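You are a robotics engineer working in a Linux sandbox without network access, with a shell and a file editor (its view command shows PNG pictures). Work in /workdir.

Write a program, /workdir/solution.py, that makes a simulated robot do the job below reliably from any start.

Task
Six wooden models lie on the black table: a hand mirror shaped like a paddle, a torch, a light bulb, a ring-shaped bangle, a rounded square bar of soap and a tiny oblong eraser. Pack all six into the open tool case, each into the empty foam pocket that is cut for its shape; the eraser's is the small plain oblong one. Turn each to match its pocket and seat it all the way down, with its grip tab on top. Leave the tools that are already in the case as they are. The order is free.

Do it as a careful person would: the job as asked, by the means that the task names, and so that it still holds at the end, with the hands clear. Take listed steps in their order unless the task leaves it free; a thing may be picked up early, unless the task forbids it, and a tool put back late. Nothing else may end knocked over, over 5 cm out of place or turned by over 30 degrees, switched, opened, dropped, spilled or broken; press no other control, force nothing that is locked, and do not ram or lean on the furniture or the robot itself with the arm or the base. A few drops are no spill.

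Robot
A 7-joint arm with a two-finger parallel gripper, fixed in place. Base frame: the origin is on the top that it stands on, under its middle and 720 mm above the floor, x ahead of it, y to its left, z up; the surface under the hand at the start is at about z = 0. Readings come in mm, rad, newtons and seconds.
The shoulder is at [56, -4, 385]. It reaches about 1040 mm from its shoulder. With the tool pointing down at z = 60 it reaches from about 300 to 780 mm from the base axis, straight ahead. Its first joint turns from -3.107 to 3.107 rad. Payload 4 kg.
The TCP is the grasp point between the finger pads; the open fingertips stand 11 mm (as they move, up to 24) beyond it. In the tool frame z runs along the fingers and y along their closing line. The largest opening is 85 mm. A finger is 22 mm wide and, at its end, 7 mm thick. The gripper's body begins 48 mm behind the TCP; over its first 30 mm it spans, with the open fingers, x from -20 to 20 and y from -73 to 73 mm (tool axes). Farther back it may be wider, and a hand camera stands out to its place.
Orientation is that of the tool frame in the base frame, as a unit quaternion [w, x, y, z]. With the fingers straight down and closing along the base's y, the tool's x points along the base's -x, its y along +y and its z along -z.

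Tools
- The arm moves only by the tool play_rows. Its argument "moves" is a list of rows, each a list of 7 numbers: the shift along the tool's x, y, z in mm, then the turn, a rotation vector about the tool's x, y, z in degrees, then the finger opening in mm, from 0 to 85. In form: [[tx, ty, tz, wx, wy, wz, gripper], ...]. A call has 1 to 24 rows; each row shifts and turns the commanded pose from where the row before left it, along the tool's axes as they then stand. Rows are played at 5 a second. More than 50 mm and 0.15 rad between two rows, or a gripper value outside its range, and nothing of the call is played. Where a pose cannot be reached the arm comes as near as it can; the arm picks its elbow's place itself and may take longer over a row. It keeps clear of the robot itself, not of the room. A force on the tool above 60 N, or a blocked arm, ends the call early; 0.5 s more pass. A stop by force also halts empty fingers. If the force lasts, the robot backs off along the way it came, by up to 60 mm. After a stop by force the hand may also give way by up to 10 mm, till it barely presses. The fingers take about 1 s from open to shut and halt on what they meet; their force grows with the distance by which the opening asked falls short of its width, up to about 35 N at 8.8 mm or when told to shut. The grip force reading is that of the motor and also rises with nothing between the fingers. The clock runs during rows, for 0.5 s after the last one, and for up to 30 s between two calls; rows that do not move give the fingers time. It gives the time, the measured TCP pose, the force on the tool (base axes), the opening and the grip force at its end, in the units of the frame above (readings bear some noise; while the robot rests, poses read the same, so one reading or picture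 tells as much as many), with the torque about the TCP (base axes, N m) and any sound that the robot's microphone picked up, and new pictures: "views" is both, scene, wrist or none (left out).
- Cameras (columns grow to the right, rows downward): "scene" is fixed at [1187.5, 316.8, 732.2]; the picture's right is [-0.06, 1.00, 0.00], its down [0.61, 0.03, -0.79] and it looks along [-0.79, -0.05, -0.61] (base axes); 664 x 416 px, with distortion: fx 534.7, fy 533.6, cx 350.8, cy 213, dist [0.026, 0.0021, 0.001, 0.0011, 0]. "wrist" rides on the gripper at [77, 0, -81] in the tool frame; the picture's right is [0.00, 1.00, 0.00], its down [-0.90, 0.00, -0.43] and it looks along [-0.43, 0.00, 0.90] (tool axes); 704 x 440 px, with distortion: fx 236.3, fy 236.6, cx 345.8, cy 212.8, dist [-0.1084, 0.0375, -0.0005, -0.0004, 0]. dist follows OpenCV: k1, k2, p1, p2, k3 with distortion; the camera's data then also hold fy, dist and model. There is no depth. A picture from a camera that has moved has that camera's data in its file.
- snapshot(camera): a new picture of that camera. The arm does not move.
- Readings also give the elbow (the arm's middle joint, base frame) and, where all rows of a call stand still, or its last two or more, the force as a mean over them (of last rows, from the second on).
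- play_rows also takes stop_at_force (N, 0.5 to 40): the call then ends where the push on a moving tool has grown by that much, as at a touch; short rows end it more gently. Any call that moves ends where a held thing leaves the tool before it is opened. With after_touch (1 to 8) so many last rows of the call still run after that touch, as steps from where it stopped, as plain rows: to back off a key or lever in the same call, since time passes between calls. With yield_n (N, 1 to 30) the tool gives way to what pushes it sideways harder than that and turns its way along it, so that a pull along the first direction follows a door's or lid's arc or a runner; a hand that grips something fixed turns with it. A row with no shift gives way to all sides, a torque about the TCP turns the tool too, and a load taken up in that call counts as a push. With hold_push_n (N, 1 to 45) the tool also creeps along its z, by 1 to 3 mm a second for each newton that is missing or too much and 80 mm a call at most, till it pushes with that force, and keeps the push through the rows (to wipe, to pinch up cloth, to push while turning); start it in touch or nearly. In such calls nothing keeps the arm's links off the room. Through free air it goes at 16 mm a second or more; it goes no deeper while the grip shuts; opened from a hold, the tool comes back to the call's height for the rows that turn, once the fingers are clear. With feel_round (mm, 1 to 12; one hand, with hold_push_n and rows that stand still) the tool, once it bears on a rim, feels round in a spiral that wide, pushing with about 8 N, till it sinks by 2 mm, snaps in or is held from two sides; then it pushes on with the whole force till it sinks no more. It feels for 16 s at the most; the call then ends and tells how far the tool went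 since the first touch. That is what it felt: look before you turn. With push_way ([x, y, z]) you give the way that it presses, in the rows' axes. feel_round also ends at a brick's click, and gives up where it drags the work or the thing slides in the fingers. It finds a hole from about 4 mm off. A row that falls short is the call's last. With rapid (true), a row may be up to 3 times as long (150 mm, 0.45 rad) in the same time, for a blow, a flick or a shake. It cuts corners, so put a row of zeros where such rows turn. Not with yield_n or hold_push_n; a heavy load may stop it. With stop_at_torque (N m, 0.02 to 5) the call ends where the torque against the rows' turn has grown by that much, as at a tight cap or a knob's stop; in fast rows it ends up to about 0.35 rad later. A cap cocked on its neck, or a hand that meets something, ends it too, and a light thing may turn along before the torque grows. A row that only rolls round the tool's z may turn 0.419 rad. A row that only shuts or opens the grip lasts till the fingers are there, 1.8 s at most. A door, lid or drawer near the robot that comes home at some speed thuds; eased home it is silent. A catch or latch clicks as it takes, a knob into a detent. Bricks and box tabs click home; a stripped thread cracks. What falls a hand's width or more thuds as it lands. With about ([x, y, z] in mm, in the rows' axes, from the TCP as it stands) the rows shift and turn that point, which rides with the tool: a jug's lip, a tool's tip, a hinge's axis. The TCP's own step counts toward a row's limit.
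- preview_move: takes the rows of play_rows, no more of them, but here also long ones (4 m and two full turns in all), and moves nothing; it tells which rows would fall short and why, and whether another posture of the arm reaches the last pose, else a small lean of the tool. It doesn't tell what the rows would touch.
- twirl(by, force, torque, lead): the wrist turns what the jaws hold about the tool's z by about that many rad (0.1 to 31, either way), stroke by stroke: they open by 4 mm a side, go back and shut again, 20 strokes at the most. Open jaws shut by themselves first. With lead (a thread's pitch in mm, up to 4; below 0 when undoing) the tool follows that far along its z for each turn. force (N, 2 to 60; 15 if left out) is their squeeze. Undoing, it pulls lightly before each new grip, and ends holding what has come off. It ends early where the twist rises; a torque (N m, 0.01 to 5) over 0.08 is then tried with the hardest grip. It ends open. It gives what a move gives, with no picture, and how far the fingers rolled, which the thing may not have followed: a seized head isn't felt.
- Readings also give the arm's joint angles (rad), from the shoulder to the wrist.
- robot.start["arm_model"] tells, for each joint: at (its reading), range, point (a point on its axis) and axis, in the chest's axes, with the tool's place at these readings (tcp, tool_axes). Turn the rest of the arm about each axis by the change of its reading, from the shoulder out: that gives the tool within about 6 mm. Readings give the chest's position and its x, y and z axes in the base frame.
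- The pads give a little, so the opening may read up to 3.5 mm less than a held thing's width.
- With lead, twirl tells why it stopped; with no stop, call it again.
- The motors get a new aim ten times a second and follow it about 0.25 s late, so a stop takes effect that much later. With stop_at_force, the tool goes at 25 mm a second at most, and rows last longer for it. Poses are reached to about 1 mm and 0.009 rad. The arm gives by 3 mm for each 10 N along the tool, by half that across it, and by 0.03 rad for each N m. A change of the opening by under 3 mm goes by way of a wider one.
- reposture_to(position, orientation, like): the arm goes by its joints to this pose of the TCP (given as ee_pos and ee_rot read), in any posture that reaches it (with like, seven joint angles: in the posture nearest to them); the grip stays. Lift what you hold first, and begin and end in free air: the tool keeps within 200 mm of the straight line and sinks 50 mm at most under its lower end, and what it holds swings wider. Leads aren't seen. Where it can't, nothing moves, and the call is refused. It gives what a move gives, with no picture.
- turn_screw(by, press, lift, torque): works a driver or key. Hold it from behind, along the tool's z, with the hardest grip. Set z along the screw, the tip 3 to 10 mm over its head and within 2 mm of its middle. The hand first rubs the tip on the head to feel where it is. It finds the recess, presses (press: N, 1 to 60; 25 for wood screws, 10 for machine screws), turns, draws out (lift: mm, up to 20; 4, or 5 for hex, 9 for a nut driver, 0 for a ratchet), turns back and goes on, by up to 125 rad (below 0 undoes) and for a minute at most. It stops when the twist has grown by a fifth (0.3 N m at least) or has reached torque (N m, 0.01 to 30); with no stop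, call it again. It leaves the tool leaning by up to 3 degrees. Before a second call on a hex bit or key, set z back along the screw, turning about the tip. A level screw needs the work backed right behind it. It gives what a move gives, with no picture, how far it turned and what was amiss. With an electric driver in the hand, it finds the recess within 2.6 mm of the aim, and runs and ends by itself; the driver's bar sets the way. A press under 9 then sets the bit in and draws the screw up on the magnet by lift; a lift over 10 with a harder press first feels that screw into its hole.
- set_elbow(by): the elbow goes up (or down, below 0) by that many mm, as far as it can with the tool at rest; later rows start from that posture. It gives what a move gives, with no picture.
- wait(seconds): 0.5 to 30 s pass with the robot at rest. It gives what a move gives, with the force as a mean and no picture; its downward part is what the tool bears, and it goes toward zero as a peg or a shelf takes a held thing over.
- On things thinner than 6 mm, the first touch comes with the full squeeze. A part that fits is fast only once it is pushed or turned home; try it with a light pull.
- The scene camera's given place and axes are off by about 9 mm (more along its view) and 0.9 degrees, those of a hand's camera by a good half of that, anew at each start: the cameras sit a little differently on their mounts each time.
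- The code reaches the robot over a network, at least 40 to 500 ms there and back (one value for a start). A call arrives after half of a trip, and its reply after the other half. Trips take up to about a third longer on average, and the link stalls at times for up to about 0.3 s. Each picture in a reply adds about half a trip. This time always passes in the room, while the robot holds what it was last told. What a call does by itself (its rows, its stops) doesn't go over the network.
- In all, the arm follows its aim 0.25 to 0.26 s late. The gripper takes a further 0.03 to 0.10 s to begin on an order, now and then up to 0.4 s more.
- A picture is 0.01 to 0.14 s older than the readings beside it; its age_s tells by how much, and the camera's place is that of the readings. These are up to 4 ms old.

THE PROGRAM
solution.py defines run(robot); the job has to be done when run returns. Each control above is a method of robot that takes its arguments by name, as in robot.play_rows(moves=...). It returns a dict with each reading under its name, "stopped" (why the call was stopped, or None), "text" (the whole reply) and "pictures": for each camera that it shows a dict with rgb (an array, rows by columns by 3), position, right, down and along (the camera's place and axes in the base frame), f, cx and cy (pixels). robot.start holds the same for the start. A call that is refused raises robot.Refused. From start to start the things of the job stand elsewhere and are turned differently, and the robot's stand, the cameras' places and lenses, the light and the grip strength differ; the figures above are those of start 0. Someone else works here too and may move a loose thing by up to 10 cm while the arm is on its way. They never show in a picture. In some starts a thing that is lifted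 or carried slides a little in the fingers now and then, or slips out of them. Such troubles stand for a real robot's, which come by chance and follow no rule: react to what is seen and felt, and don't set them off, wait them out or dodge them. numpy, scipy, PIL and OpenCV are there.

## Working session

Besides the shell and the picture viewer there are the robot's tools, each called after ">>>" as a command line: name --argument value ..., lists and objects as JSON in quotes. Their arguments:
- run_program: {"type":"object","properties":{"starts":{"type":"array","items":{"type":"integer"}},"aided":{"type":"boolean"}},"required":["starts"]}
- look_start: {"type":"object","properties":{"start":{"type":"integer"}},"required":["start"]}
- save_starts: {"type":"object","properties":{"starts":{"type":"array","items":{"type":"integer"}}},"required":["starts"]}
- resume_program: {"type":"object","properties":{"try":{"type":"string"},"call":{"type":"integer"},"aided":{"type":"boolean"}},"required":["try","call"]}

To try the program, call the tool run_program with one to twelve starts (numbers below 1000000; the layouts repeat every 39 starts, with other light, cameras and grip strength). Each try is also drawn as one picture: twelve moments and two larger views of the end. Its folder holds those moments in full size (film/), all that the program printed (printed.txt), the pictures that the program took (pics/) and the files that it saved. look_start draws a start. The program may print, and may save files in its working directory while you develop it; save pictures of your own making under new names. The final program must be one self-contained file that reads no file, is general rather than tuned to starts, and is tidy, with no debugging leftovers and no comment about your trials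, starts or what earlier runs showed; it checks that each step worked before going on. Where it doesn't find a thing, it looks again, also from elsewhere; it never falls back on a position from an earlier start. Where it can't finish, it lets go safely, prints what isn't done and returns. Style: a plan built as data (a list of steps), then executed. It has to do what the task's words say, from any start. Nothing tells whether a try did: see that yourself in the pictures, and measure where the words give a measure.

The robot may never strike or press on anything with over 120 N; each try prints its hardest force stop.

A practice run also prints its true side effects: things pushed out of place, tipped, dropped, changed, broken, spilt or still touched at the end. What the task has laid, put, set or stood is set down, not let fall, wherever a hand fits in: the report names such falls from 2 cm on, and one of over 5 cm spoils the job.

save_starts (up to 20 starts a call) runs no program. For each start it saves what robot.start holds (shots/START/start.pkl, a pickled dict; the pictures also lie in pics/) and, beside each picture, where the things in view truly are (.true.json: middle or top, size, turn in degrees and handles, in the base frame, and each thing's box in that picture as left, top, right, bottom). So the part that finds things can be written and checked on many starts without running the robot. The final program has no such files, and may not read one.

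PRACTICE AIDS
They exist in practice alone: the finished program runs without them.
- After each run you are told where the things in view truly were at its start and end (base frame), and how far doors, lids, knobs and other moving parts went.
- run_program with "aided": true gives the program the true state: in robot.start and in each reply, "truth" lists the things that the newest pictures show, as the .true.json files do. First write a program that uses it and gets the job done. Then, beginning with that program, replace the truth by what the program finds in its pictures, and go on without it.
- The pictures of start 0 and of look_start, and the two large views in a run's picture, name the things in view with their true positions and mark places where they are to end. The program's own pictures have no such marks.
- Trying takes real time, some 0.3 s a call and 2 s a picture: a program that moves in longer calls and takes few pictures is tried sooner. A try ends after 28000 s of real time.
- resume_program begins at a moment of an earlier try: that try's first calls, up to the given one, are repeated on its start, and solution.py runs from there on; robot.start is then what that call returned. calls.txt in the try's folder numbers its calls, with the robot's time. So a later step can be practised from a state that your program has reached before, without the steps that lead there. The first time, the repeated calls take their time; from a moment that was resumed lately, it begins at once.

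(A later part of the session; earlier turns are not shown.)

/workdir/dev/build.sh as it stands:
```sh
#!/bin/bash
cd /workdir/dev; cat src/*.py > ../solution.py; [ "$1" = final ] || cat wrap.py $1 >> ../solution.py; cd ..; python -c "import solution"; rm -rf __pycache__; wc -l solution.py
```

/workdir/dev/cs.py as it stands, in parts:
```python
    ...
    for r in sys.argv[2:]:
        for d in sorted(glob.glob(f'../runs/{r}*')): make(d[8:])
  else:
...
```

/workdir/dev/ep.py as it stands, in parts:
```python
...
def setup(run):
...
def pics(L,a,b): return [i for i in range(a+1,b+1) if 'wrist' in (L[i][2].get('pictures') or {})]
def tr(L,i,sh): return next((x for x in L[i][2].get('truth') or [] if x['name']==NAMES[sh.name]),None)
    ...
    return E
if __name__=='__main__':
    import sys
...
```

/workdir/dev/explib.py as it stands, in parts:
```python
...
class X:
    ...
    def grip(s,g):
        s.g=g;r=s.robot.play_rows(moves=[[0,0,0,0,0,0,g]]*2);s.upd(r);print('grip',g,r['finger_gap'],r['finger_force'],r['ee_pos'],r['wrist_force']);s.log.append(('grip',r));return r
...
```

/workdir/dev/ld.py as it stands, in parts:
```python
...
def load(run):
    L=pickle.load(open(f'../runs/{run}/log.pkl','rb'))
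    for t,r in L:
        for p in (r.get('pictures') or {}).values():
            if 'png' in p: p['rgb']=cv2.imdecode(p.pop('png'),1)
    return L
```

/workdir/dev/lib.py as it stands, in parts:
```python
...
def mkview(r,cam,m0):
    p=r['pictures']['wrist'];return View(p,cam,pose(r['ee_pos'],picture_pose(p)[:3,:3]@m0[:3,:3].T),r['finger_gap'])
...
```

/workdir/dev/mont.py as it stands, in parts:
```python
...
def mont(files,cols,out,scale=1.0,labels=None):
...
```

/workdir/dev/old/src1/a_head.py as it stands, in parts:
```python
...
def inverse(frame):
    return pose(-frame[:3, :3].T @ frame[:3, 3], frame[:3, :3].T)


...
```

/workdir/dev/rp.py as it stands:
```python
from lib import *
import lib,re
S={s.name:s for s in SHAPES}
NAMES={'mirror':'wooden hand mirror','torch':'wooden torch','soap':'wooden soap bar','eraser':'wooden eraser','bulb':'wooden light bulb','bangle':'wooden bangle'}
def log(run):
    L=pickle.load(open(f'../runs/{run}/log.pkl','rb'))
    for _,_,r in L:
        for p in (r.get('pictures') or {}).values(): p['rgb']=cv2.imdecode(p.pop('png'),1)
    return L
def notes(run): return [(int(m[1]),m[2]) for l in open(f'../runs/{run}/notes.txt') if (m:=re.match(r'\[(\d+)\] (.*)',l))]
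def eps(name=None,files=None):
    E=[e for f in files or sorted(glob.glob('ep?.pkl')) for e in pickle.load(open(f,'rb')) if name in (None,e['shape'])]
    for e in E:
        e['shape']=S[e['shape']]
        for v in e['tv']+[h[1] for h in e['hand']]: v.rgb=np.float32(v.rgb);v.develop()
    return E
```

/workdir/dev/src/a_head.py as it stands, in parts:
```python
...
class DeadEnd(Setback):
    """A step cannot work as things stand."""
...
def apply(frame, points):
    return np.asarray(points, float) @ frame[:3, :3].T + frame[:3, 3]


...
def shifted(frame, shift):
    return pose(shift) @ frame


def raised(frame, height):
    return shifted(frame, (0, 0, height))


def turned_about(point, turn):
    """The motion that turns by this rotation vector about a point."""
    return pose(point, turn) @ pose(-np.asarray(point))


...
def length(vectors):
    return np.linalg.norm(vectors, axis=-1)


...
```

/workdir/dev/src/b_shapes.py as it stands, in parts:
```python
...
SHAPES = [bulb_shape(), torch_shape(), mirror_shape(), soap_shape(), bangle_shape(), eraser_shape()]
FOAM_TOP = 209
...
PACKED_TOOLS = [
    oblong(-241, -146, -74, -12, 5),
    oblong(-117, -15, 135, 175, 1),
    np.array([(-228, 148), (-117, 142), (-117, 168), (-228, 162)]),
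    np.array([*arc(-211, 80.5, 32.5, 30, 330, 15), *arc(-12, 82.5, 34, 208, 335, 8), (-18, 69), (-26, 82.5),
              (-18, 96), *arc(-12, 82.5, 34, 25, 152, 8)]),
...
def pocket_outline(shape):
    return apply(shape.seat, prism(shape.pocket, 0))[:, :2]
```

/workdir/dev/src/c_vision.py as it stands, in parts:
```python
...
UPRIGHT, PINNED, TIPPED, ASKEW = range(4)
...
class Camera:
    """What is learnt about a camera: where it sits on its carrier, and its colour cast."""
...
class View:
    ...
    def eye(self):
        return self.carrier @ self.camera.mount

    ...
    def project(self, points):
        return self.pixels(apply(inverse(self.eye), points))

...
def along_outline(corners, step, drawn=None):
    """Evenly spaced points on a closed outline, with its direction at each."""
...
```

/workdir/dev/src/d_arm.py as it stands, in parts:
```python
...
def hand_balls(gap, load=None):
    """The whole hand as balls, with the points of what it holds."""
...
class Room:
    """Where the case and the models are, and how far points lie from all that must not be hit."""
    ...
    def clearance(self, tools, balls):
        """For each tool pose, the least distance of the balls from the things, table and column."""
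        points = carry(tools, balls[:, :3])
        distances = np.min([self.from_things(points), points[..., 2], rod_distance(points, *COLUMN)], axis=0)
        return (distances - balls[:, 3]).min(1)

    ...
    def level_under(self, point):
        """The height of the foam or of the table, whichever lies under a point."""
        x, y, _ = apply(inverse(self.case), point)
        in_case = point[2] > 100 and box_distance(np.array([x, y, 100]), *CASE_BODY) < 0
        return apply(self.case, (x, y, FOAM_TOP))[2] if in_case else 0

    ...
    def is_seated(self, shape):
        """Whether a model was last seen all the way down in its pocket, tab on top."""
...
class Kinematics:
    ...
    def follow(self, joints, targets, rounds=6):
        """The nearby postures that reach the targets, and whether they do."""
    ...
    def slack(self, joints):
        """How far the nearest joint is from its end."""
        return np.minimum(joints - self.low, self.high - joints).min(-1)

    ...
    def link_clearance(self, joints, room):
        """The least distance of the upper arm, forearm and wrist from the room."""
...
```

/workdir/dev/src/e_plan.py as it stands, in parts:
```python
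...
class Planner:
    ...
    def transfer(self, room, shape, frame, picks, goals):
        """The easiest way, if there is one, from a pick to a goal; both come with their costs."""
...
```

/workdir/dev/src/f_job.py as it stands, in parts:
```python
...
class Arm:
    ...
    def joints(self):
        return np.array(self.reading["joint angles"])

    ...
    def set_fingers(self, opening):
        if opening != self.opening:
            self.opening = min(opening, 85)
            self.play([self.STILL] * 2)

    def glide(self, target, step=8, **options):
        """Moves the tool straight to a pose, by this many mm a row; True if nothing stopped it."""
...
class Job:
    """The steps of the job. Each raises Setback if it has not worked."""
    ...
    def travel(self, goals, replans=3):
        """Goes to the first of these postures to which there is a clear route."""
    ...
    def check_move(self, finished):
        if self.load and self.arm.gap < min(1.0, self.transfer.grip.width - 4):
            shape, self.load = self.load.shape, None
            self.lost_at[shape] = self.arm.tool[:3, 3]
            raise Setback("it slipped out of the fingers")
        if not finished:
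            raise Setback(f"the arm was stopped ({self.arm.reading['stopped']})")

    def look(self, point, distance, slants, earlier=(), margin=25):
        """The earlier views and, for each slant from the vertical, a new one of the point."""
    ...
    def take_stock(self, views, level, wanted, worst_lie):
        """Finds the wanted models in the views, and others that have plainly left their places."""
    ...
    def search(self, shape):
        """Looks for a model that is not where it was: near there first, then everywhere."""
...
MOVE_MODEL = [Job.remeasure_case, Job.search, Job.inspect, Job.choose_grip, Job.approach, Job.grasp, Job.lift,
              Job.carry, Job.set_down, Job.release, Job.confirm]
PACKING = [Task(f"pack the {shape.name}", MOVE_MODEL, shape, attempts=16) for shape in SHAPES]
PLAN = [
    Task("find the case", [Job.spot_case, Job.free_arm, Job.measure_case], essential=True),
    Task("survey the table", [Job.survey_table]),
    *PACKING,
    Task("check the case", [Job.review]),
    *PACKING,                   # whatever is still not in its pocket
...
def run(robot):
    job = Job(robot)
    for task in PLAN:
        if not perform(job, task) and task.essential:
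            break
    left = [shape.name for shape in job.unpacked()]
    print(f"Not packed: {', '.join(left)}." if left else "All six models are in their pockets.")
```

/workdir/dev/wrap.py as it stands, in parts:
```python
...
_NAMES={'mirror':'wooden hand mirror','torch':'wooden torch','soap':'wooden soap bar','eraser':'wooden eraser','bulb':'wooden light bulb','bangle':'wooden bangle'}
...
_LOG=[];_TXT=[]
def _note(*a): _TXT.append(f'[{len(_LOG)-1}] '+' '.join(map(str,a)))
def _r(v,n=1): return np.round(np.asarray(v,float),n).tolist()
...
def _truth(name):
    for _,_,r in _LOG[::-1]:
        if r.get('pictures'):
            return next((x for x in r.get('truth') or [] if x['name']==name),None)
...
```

View /workdir/dev/m1.png

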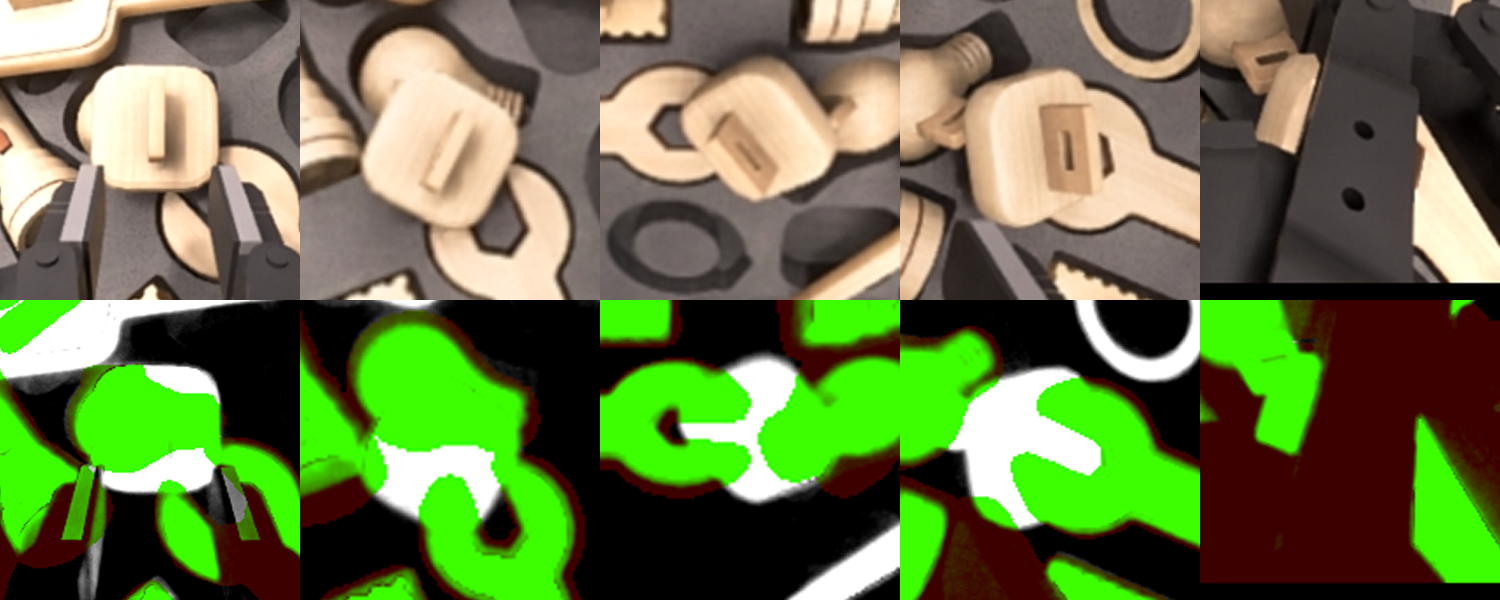

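```bash
cd /workdir/dev; cat > pile.py <<'E'

# ======================================================================= development: own drops onto the packed things
_carry=Job.carry;_COUNT={};_RNG=[];_EXTRA=True;_TIMES={'bulb':1,'torch':1}
def carry_and_drop(job,shape):
    if _COUNT.get(shape,0)>=_TIMES.get(shape.name,2) or job.transfer.goal[2,3]<100: return _carry(job,shape)
    if not _RNG: _RNG.append(np.random.default_rng(int(abs(_LOG[0][2]['pictures']['scene']['position'][0])*1000)))
    rng=_RNG[0];_carry(job,shape);_COUNT[shape]=_COUNT.get(shape,0)+1
    room,kin=job.room,job.arm.kinematics
    outs=PACKED_TOOLS+[pocket_outline(s) for s in SHAPES if room.is_seated(s)]*2
    pts=np.vstack([along_outline(o,10)[0] for o in outs]);pts=pts[(pts[:,1]>-70)&(pts[:,0]<220)]
    for _ in range(200):
        tool=job.arm.aim;up=raised(tool,FOAM_TOP+rng.uniform(48,70)-apply(tool,job.load.points)[:,2].min())
        c=apply(up@inverse(job.load.hold),shape.centre);p=apply(room.case,(*(rng.choice(pts)+rng.normal(0,8,2)),c[2]))
        goal=shifted(turned_about(c,(0,0,rng.uniform(-.7,.7)))@up,p-c)
        q,ok=kin.follow(job.arm.joints[None],goal[None],20)
        if ok[0] and kin.slack(q)[0]>.1 and kin.link_clearance(q,room)[0]>35 and room.clearance(goal[None],hand_balls(30,job.load))[0]>15: break
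    else: return
    job.check_move(job.arm.glide(up));job.travel([q[0]])
    _note('DROP',shape.name,_r(apply(inverse(room.case),job.arm.tool[:3,3]),0))
    job.arm.set_fingers(job.transfer.grip.width+12);job.arm.set_fingers(0)
    try: job.check_move(True)
    except Setback:
        if _EXTRA:
            job.arm.glide(raised(job.arm.aim,40));job.arm.set_fingers(85);p[2]=FOAM_TOP;n=len(_LOG)-1
            V=job.look(p,370,[.25,.5]);t=_truth(_NAMES[shape.name]);V=job.look(p,290,[.7,.7],V);t=_truth(_NAMES[shape.name]) or t
            if t: job.look(np.array(t['centre'],float),185+.4*shape.radius,[.5,.6,.3,.8],margin=45)
            _note('PILE',shape.name,n,[s.name for s in SHAPES if room.is_seated(s)])
        raise
carry_and_drop.__name__='carry'
MOVE_MODEL[MOVE_MODEL.index(_carry)]=carry_and_drop
if _EXTRA:
    def short_search(job,shape):
        if shape not in job.room.models and shape in job.lost_at and job.room.level_under(job.lost_at[shape]):
            job.arm.set_fingers(85);job.take_stock(job.look((*job.lost_at[shape][:2],FOAM_TOP),370,[.25,.5]),FOAM_TOP,[shape],ASKEW)
            if shape not in job.room.models: _note('LOST',shape.name);raise DeadEnd('lost')
        else: Job.search(job,shape)
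    MOVE_MODEL[MOVE_MODEL.index(Job.search)]=short_search
    del PLAN[8:]
    for _t in PACKING: _t.attempts=6
_print=print
def print(*a):
    if 'slipped' not in str(a[0]): _print(*a)
E
./build.sh pile.py
```

```text
2086 solution.py
```

>>> run_program --starts '[1,2,4,7,10,13]' --aided true

```text
start 1: the program ran to its end; ended at 2145 s after 877 calls; force stops 0; side effects: none; picture: runs/038_start1/film.png
truly, at the start (base frame, mm): wooden hand mirror middle [566.0, 466.0, 18.0], turned 152.0 degrees; mirror pocket top [494.0, 3.0, 189.0], turned 0.0 degrees; wooden bangle middle [32.0, 386.0, 16.0], turned -162.0 degrees; bangle pocket top [486.0, 98.0, 191.0], turned 60.0 degrees; wooden eraser middle [302.0, 728.0, 16.0], turned 77.0 degrees; eraser pocket top [404.0, 53.0, 193.0], turned -90.0 degrees; wooden soap bar middle [203.0, 743.0, 20.0], turned -119.0 degrees; soap pocket top [580.0, 99.0, 185.0], turned -90.0 degrees; wooden light bulb middle [219.0, 515.0, 38.0], turned 131.0 degrees; bulb pocket top [571.0, 179.0, 165.0], turned -128.0 degrees; wooden torch middle [407.0, 783.0, 29.0], turned 90.0 degrees; torch pocket top [642.0, 256.0, 173.0], turned 180.0 degrees; near case latch middle [333.0, 376.0, 168.0], turned to 176.0 degrees (shut 0.0, open 176.0); wooden screwdriver middle [376.0, 255.0, 205.0], turned 180.0 degrees; large wooden spanner middle [388.0, 182.0, 211.0], turned 1.0 degrees; near stay arm middle [188.0, 6.0, 262.0], turned to -0.0 degrees (shut -4.0, open 175.0)
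truly, at the end (base frame, mm): wooden hand mirror middle [493.0, 3.0, 207.0], turned 1.0 degrees; mirror pocket top [494.0, 3.0, 189.0], turned 0.0 degrees; wooden bangle middle [474.0, 186.0, 225.0], turned 26.0 degrees; bangle pocket top [486.0, 98.0, 191.0], turned 60.0 degrees; wooden eraser middle [267.0, 53.0, 224.0], turned -91.0 degrees; eraser pocket top [404.0, 53.0, 193.0], turned -90.0 degrees; wooden soap bar middle [579.0, 100.0, 204.0], turned 0.0 degrees; soap pocket top [580.0, 99.0, 185.0], turned -90.0 degrees; wooden light bulb middle [571.0, 179.0, 203.0], turned -127.0 degrees; wooden torch middle [723.0, 163.0, 238.0], turned 155.0 degrees; torch pocket top [642.0, 256.0, 173.0], turned 180.0 degrees; wooden pen middle [755.0, 120.0, 211.0], turned -90.0 degrees; large wooden claw hammer middle [698.0, 88.0, 210.0], turned -90.0 degrees; far stay arm middle [838.0, 6.0, 262.0], turned to -0.0 degrees (shut -4.0, open 175.0); far stay link middle [834.0, -116.0, 357.0], turned to -0.0 degrees (shut 0.0, open 178.0); tool case middle [513.0, 123.0, 135.0], turned -90.0 degrees
truly, parts that move: near case latch turns from 0 (shut) to 176 (open) degrees: 176 at the start, 176 to 176 on the way, 176 at the end; near stay arm turns from -4 (shut) to 175 (open) degrees: -0 at the start, -0 to -0 on the way, -0 at the end; far case latch turns from 0 (shut) to 176 (open) degrees: 176 at the start, 176 to 176 on the way, 176 at the end; near stay link turns from 0 (shut) to 178 (open) degrees: -0 at the start, -0 to -0 on the way, -0 at the end; tool case lid turns from 0 (shut) to 94 (open) degrees: 93.9 at the start, 93.9 to 93.9 on the way, 93.9 at the end; far stay arm turns from -4 (shut) to 175 (open) degrees: -0 at the start, -0 to -0 on the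 way, -0 at the end; far stay link turns from 0 (shut) to 178 (open) degrees: -0 at the start, -0 to -0 on the way, -0 at the end
pack the bulb: it has been moved
pack the bulb: it has been moved
pack the torch: the fingers shut to 0 mm instead of 7 mm
pack the torch: lost
pack the bangle: lost
pack the eraser: it has been moved
pack the eraser: it is no longer where it was
pack the eraser: it is no longer where it was
pack the eraser: it is no longer where it was
pack the eraser: it is no longer where it was
Not packed: torch, bangle, eraser.

start 2: the program ran to its end; ended at 1590 s after 553 calls; force stops 0; side effects: none; picture: runs/038_start2/film.png
truly, at the start (base frame, mm): wooden hand mirror middle [421.0, 266.0, 18.0], turned 123.0 degrees; mirror pocket top [736.0, -37.0, 189.0], turned 45.0 degrees; wooden bangle middle [268.0, -137.0, 16.0], turned -39.0 degrees; bangle pocket top [664.0, 24.0, 191.0], turned 105.0 degrees; wooden eraser middle [33.0, 392.0, 16.0], turned -70.0 degrees; eraser pocket top [637.0, -65.0, 193.0], turned -45.0 degrees; wooden soap bar middle [123.0, 440.0, 20.0], turned 122.0 degrees; soap pocket top [729.0, 92.0, 185.0], turned -45.0 degrees; wooden light bulb middle [18.0, 259.0, 38.0], turned 162.0 degrees; wooden torch middle [296.0, 455.0, 29.0], turned 24.0 degrees; torch pocket top [662.0, 246.0, 173.0], turned -135.0 degrees; large wooden spanner middle [534.0, 14.0, 211.0], turned 46.0 degrees; wooden screwdriver middle [474.0, 57.0, 205.0], turned -135.0 degrees; near case latch middle [358.0, 112.0, 168.0], turned to 176.0 degrees (shut 0.0, open 176.0); wooden perfume bottle middle [573.0, -139.0, 209.0], turned 137.0 degrees; near stay arm middle [517.0, -251.0, 262.0], turned to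 -0.0 degrees (shut -4.0, open 175.0)
truly, at the end (base frame, mm): wooden hand mirror middle [735.0, -37.0, 207.0], turned 45.0 degrees; mirror pocket top [736.0, -37.0, 189.0], turned 45.0 degrees; wooden bangle middle [516.0, -7.0, 236.0], turned 78.0 degrees; bangle pocket top [664.0, 24.0, 191.0], turned 105.0 degrees; wooden eraser middle [540.0, -70.0, 149.0], turned 31.0 degrees; eraser pocket top [637.0, -65.0, 193.0], turned -45.0 degrees; wooden soap bar middle [736.0, 234.0, 228.0], turned 155.0 degrees; soap pocket top [729.0, 92.0, 185.0], turned -45.0 degrees; wooden light bulb middle [667.0, 140.0, 203.0], turned -84.0 degrees; wooden torch middle [614.0, -18.0, 219.0], turned -153.0 degrees; torch pocket top [662.0, 246.0, 173.0], turned -135.0 degrees; near stay arm middle [517.0, -251.0, 262.0], turned to -0.0 degrees (shut -4.0, open 175.0); wooden perfume bottle middle [573.0, -139.0, 209.0], turned 137.0 degrees; near stay link middle [607.0, -335.0, 357.0], turned to -0.0 degrees (shut 0.0, open 178.0); large wooden spanner middle [532.0, 14.0, 211.0], turned 45.0 degrees; perfume bottle cap middle [599.0, -165.0, 197.0], turned 135.0 degrees
truly, parts that move: near case latch turns from 0 (shut) to 176 (open) degrees: 176 at the start, 176 to 176 on the way, 176 at the end; near stay arm turns from -4 (shut) to 175 (open) degrees: -0 at the start, -0 to -0 on the way, -0 at the end; near stay link turns from 0 (shut) to 178 (open) degrees: -0 at the start, -0 to -0 on the way, -0 at the end; far case latch turns from 0 (shut) to 176 (open) degrees: 176 at the start, 176 to 176 on the way, 176 at the end; far stay arm turns from -4 (shut) to 175 (open) degrees: -0 at the start, -0 to -0 on the way, -0 at the end; far stay link turns from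 0 (shut) to 178 (open) degrees: -0 at the start, -0 to -0 on the way, -0 at the end; tool case lid turns from 0 (shut) to 94 (open) degrees: 93.9 at the start, 93.9 to 93.9 on the way, 93.9 at the end
pack the torch: lost
pack the soap: lost
pack the bangle: lost
pack the eraser: it is no longer where it was
pack the eraser: it is no longer where it was
pack the eraser: lost
Not packed: torch, soap, bangle, eraser.

start 4: the program ran to its end; ended at 2475 s after 854 calls; force stops 0; side effects: bulb is still touched; picture: runs/038_start4/film.png
truly, at the start (base frame, mm): wooden hand mirror middle [161.0, 322.0, 18.0], turned -1.0 degrees; mirror pocket top [306.0, 747.0, 189.0], turned -180.0 degrees; wooden bangle middle [474.0, 173.0, 16.0], turned -38.0 degrees; bangle pocket top [314.0, 652.0, 191.0], turned -120.0 degrees; wooden eraser middle [604.0, -46.0, 16.0], turned -176.0 degrees; eraser pocket top [396.0, 697.0, 193.0], turned 90.0 degrees; wooden soap bar middle [350.0, -100.0, 20.0], turned -74.0 degrees; soap pocket top [220.0, 651.0, 185.0], turned 90.0 degrees; wooden light bulb middle [464.0, 326.0, 38.0], turned -176.0 degrees; wooden torch middle [389.0, 32.0, 29.0], turned 6.0 degrees; torch pocket top [158.0, 494.0, 173.0], turned 0.0 degrees; near case latch middle [467.0, 374.0, 168.0], turned to 176.0 degrees (shut 0.0, open 176.0)
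truly, at the end (base frame, mm): wooden hand mirror middle [507.0, 476.0, 244.0], turned 165.0 degrees; mirror pocket top [306.0, 747.0, 189.0], turned -180.0 degrees; wooden bangle middle [523.0, 515.0, 239.0], turned -159.0 degrees; bangle pocket top [314.0, 652.0, 191.0], turned -120.0 degrees; wooden eraser middle [435.0, 562.0, 231.0], turned -89.0 degrees; eraser pocket top [396.0, 697.0, 193.0], turned 90.0 degrees; wooden soap bar middle [362.0, 537.0, 246.0], turned 100.0 degrees; soap pocket top [220.0, 651.0, 185.0], turned 90.0 degrees; wooden light bulb middle [73.0, 653.0, 237.0], turned 67.0 degrees; bulb pocket top [229.0, 571.0, 165.0], turned 52.0 degrees; wooden torch middle [158.0, 494.0, 201.0], turned 0.0 degrees; wooden pen middle [45.0, 630.0, 211.0], turned 90.0 degrees; large wooden claw hammer middle [100.0, 663.0, 210.0], turned 90.0 degrees; far stay arm middle [-38.0, 744.0, 262.0], turned to -0.0 degrees (shut -4.0, open 175.0); tool case middle [287.0, 627.0, 135.0], turned 90.0 degrees; far case latch middle [107.0, 374.0, 168.0], turned to 176.0 degrees (shut 0.0, open 176.0)
truly, parts that move: near case latch turns from 0 (shut) to 176 (open) degrees: 176 at the start, 176 to 176 on the way, 176 at the end; far case latch turns from 0 (shut) to 176 (open) degrees: 176 at the start, 176 to 176 on the way, 176 at the end; far stay arm turns from -4 (shut) to 175 (open) degrees: -0 at the start, -0 to -0 on the way, -0 at the end; near stay arm turns from -4 (shut) to 175 (open) degrees: -0 at the start, -0 to -0 on the way, -0 at the end; far stay link turns from 0 (shut) to 178 (open) degrees: -0 at the start, -0 to -0 on the way, -0 at the end; tool case lid turns from 0 (shut) to 94 (open) degrees: 93.9 at the start, 93.9 to 93.9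 on the way, 93.9 at the end; near stay link turns from 0 (shut) to 178 (open) degrees: -0 at the start, -0 to -0 on the way, -0 at the end
pack the bulb: lost
pack the mirror: it is no longer where it was
pack the mirror: it is no longer where it was
pack the soap: it has been moved
pack the soap: it has been moved
pack the soap: it has been moved
pack the soap: it is no longer where it was
pack the bangle: it is no longer where it was
pack the bangle: lost
pack the eraser: it is no longer where it was
pack the eraser: it has been moved
pack the eraser: the fingers shut to 0 mm instead of 40 mm
pack the eraser: it has been moved
pack the eraser: it has been moved
Not packed: bulb, mirror, soap, bangle, eraser.

start 7: the program ran to its end; ended at 2911 s after 1252 calls; force stops 0; side effects: none; picture: runs/038_start7/film.png
truly, at the start (base frame, mm): wooden hand mirror middle [465.0, 390.0, 18.0], turned 120.0 degrees; mirror pocket top [494.0, -47.0, 189.0], turned 0.0 degrees; wooden bangle middle [30.0, 636.0, 16.0], turned -3.0 degrees; bangle pocket top [486.0, 48.0, 191.0], turned 60.0 degrees; wooden eraser middle [232.0, 597.0, 16.0], turned 115.0 degrees; eraser pocket top [404.0, 3.0, 193.0], turned -90.0 degrees; wooden soap bar middle [498.0, 712.0, 20.0], turned -173.0 degrees; soap pocket top [580.0, 49.0, 185.0], turned -90.0 degrees; wooden light bulb middle [218.0, 390.0, 38.0], turned -32.0 degrees; bulb pocket top [571.0, 129.0, 165.0], turned -128.0 degrees; wooden torch middle [435.0, 589.0, 29.0], turned -6.0 degrees; torch pocket top [642.0, 206.0, 173.0], turned 180.0 degrees; wooden screwdriver middle [376.0, 205.0, 205.0], turned 180.0 degrees; large wooden spanner middle [388.0, 132.0, 211.0], turned 1.0 degrees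; near case latch middle [333.0, 326.0, 168.0], turned to 176.0 degrees (shut 0.0, open 176.0); wooden perfume bottle middle [307.0, -4.0, 209.0], turned 92.0 degrees
truly, at the end (base frame, mm): wooden hand mirror middle [514.0, 39.0, 227.0], turned 17.0 degrees; mirror pocket top [494.0, -47.0, 189.0], turned 0.0 degrees; wooden bangle middle [346.0, 450.0, 16.0], turned -121.0 degrees; bangle pocket top [486.0, 48.0, 191.0], turned 60.0 degrees; wooden eraser middle [191.0, 531.0, 16.0], turned -179.0 degrees; eraser pocket top [404.0, 3.0, 193.0], turned -90.0 degrees; wooden soap bar middle [702.0, 75.0, 228.0], turned 52.0 degrees; wooden light bulb middle [572.0, 130.0, 203.0], turned -128.0 degrees; wooden torch middle [641.0, 206.0, 201.0], turned -180.0 degrees; torch pocket top [642.0, 206.0, 173.0], turned 180.0 degrees; near case latch middle [333.0, 326.0, 168.0], turned to 176.0 degrees (shut 0.0, open 176.0); wooden screwdriver middle [376.0, 205.0, 205.0], turned 180.0 degrees
truly, parts that move: near case latch turns from 0 (shut) to 176 (open) degrees: 176 at the start, 176 to 176 on the way, 176 at the end; tool case lid turns from 0 (shut) to 94 (open) degrees: 93.9 at the start, 93.9 to 93.9 on the way, 93.9 at the end; far case latch turns from 0 (shut) to 176 (open) degrees: 176 at the start, 176 to 176 on the way, 176 at the end; near stay arm turns from -4 (shut) to 175 (open) degrees: -0 at the start, -0 to -0 on the way, -0 at the end; near stay link turns from 0 (shut) to 178 (open) degrees: -0 at the start, -0 to -0 on the way, -0 at the end; far stay link turns from 0 (shut) to 178 (open) degrees: -0 at the start, -0 to -0 on the way, -0 at the end; far stay arm turns from -4 (shut) to 175 (open) degrees: -0 at the start, -0 to -0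 on the way, -0 at the end; red sunglasses right temple turns from 88 (shut) to 0 (open) degrees: 0 at the start, 0 to 0 on the way, 0 at the end
pack the mirror: lost
pack the soap: it has been moved
pack the soap: lost
pack the bangle: it does not go all the way down
pack the bangle: it does not go all the way down
pack the bangle: it does not go all the way down
pack the bangle: it does not go all the way down
pack the eraser: it does not go all the way down
pack the eraser: it does not go all the way down
pack the eraser: it does not go all the way down
Not packed: mirror, soap, bangle, eraser.

start 10: the program ran to its end; ended at 1909 s after 777 calls; force stops 0; side effects: none; picture: runs/038_start10/film.png
truly, at the start (base frame, mm): wooden hand mirror middle [603.0, -687.0, 18.0], turned 9.0 degrees; mirror pocket top [53.0, -494.0, 189.0], turned -90.0 degrees; wooden bangle middle [502.0, 80.0, 16.0], turned 159.0 degrees; bangle pocket top [148.0, -486.0, 191.0], turned -30.0 degrees; wooden eraser middle [791.0, -351.0, 16.0], turned -80.0 degrees; eraser pocket top [103.0, -404.0, 193.0], turned 180.0 degrees; wooden soap bar middle [884.0, -303.0, 20.0], turned 30.0 degrees; soap pocket top [149.0, -580.0, 185.0], turned 180.0 degrees; wooden light bulb middle [542.0, -288.0, 38.0], turned -68.0 degrees; bulb pocket top [229.0, -571.0, 165.0], turned 142.0 degrees; wooden torch middle [825.0, -530.0, 29.0], turned 165.0 degrees; torch pocket top [305.0, -642.0, 173.0], turned 90.0 degrees; near case latch middle [426.0, -333.0, 168.0], turned to 176.0 degrees (shut 0.0, open 176.0); wooden screwdriver middle [305.0, -376.0, 205.0], turned 90.0 degrees; large wooden spanner middle [232.0, -388.0, 211.0], turned -89.0 degrees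; wooden perfume bottle middle [96.0, -307.0, 209.0], turned 2.0 degrees
truly, at the end (base frame, mm): wooden hand mirror middle [53.0, -494.0, 207.0], turned -90.0 degrees; mirror pocket top [53.0, -494.0, 189.0], turned -90.0 degrees; wooden bangle middle [324.0, -434.0, 239.0], turned 2.0 degrees; bangle pocket top [148.0, -486.0, 191.0], turned -30.0 degrees; wooden eraser middle [102.0, -398.0, 208.0], turned 1.0 degrees; eraser pocket top [103.0, -404.0, 193.0], turned 180.0 degrees; wooden soap bar middle [242.0, -559.0, 242.0], turned 82.0 degrees; soap pocket top [149.0, -580.0, 185.0], turned 180.0 degrees; wooden light bulb middle [227.0, -574.0, 203.0], turned 142.0 degrees; wooden torch middle [275.0, -407.0, 227.0], turned 69.0 degrees; torch pocket top [305.0, -642.0, 173.0], turned 90.0 degrees; large wooden spanner middle [234.0, -388.0, 211.0], turned -90.0 degrees; wooden perfume bottle middle [96.0, -307.0, 209.0], turned 7.0 degrees; wooden screwdriver middle [305.0, -377.0, 205.0], turned 92.0 degrees; perfume bottle cap middle [59.0, -307.0, 197.0], turned 1.0 degrees; tool case middle [172.0, -513.0, 135.0], turned 180.0 degrees
truly, parts that move: near case latch turns from 0 (shut) to 176 (open) degrees: 176 at the start, 176 to 176 on the way, 176 at the end; far case latch turns from 0 (shut) to 176 (open) degrees: 176 at the start, 176 to 176 on the way, 176 at the end; near stay arm turns from -4 (shut) to 175 (open) degrees: -0 at the start, -0 to -0 on the way, -0 at the end; near stay link turns from 0 (shut) to 178 (open) degrees: -0 at the start, -0 to -0 on the way, -0 at the end; tool case lid turns from 0 (shut) to 94 (open) degrees: 93.9 at the start, 93.9 to 93.9 on the way, 93.9 at the end; far stay arm turns from -4 (shut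) to 175 (open) degrees: -0 at the start, -0 to -0 on the way, -0 at the end; far stay link turns from 0 (shut) to 178 (open) degrees: -0 at the start, -0 to -0 on the way, -0 at the end
pack the torch: lost
pack the soap: it has been moved
pack the soap: the arm was stopped (stopped in row 7: the force on the tool changed by as much as was asked; the commanded pose now lies on the row's line, as far along as the tool got)
pack the bangle: lost
Not packed: torch, soap, bangle.

start 13: the program ran to its end; ended at 1852 s after 715 calls; force stops 0; side effects: none; picture: runs/038_start13/film.png
truly, at the start (base frame, mm): wooden hand mirror middle [668.0, 347.0, 18.0], turned -45.0 degrees; mirror pocket top [494.0, -97.0, 189.0], turned 0.0 degrees; wooden bangle middle [18.0, 467.0, 16.0], turned 146.0 degrees; bangle pocket top [486.0, -2.0, 191.0], turned 60.0 degrees; wooden eraser middle [273.0, 470.0, 16.0], turned 164.0 degrees; eraser pocket top [404.0, -47.0, 193.0], turned -90.0 degrees; wooden soap bar middle [334.0, 609.0, 20.0], turned -89.0 degrees; soap pocket top [580.0, -1.0, 185.0], turned -90.0 degrees; wooden light bulb middle [292.0, 396.0, 38.0], turned 9.0 degrees; wooden torch middle [677.0, 662.0, 29.0], turned -118.0 degrees; torch pocket top [642.0, 156.0, 173.0], turned 180.0 degrees; near case latch middle [333.0, 276.0, 168.0], turned to 176.0 degrees (shut 0.0, open 176.0); wooden screwdriver middle [376.0, 155.0, 205.0], turned 180.0 degrees
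truly, at the end (base frame, mm): wooden hand mirror middle [494.0, -96.0, 207.0], turned 0.0 degrees; mirror pocket top [494.0, -97.0, 189.0], turned 0.0 degrees; wooden bangle middle [487.0, 90.0, 225.0], turned 51.0 degrees; bangle pocket top [486.0, -2.0, 191.0], turned 60.0 degrees; wooden eraser middle [329.0, 379.0, 12.0], turned -45.0 degrees; eraser pocket top [404.0, -47.0, 193.0], turned -90.0 degrees; wooden soap bar middle [567.0, 131.0, 237.0], turned -66.0 degrees; soap pocket top [580.0, -1.0, 185.0], turned -90.0 degrees; wooden light bulb middle [571.0, 76.0, 203.0], turned -128.0 degrees; wooden torch middle [642.0, 161.0, 201.0], turned -179.0 degrees; torch pocket top [642.0, 156.0, 173.0], turned 180.0 degrees; near case latch middle [333.0, 276.0, 168.0], turned to 176.0 degrees (shut 0.0, open 176.0); wooden screwdriver middle [376.0, 155.0, 205.0], turned 180.0 degrees; far case latch middle [693.0, 276.0, 168.0], turned to 176.0 degrees (shut 0.0, open 176.0); large wooden spanner middle [388.0, 82.0, 211.0], turned 1.0 degrees; tool case middle [513.0, 23.0, 135.0], turned -90.0 degrees
truly, parts that move: near case latch turns from 0 (shut) to 176 (open) degrees: 176 at the start, 176 to 176 on the way, 176 at the end; far case latch turns from 0 (shut) to 176 (open) degrees: 176 at the start, 176 to 176 on the way, 176 at the end; near stay arm turns from -4 (shut) to 175 (open) degrees: -0 at the start, -0 to -0 on the way, -0 at the end; near stay link turns from 0 (shut) to 178 (open) degrees: -0 at the start, -0 to -0 on the way, -0 at the end; red sunglasses left temple turns from 88 (shut) to 0 (open) degrees: -0 at the start, -0 to -0 on the way, -0 at the end; far stay arm turns from -4 (shut) to 175 (open) degrees: -0 at the start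, -0 to -0 on the way, -0 at the end; far stay link turns from 0 (shut) to 178 (open) degrees: -0 at the start, -0 to -0 on the way, -0 at the end; tool case lid turns from 0 (shut) to 94 (open) degrees: 93.9 at the start, 93.9 to 93.9 on the way, 93.9 at the end
pack the soap: lost
pack the bangle: lost
pack the eraser: the fingers shut to 11 mm instead of 21 mm
pack the eraser: the fingers shut to 15 mm instead of 33 mm
pack the eraser: the fingers shut to 22 mm instead of 35 mm
pack the eraser: the fingers shut to 0 mm instead of 40 mm
Not packed: soap, bangle, eraser.
```

```bash
cd /workdir/dev; ./build.sh final; cat > pc.py <<'E'
"""pile cases: pc.py make runs..."""
from ep import *
import sys
MID={'mirror':18,'torch':29,'soap':19.5,'eraser':15.5,'bulb':38,'bangle':16}
def make(run):
    L,N,m0,cam,case=setup(run);os.makedirs('piles',exist_ok=True)
    for i,t in N:
        if t.startswith('PILE'):
            _,n,a,seated=t.split(' ',3);P=pics(L,int(a),i);T={}
            for k in P:
                for o in SHAPES:
                    if x:=tr(L,k,o): T[o.name]=x
            if n in T and T[n]['centre'][2]>100:
                pickle.dump(([L[k][2] for k in P],m0,cam.mount,cam.blue_gain,case,ast.literal_eval(seated),T,{k:v for k,v in L[0][2].items() if k!='pictures'}),open(f"piles/{run.replace('_start','_')}_{int(a):04d}_{n}.pkl",'wb'))
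def get(f):
    R,m0,mount,gain,case,seated,T,st=pickle.load(open(f,'rb'));cam=Camera(mount,gain)
    return S[f[:-4].split('_')[-1]],[mkview(r,cam,m0) for r in R],Room(case,{S[n]:case@S[n].seat for n in seated}),T
def files(pats): return sorted({f for p in pats or [''] for f in glob.glob(f'piles/*{p}*')})
def crop(v,c,mm,size):
    p=v.project(np.array(c,float));z=size/mm*length(v.eye[:3,3]-c)/v.focal[0]
    M=np.array([[z,0,size/2-p[0]*z],[0,z,size/2-p[1]*z]])
    return cv2.warpAffine(v.rgb.astype(np.uint8)[...,::-1],M,(size,size),flags=cv2.INTER_CUBIC),M
if __name__=='__main__':
    for r in sys.argv[2:]:
        for d in sorted(glob.glob(f'../runs/{r}*')): make(d[8:])
E
python pc.py make 038; python - <<'E'
from pc import *
ims=[];labs=[]
for i,f in enumerate(files([])):
    sh,V,room,T=get(f);t=T[sh.name];ims.append(crop(V[4],t['centre'],2*sh.radius+60 if sh.radius<80 else 300,180)[0]);labs.append(f"{i} {sh.name[:3]} {t['tilt']:.0f}")
mont(ims,9,'m1.png',1,labs);print(len(ims))
E
```

```text
1972 solution.py
43
```

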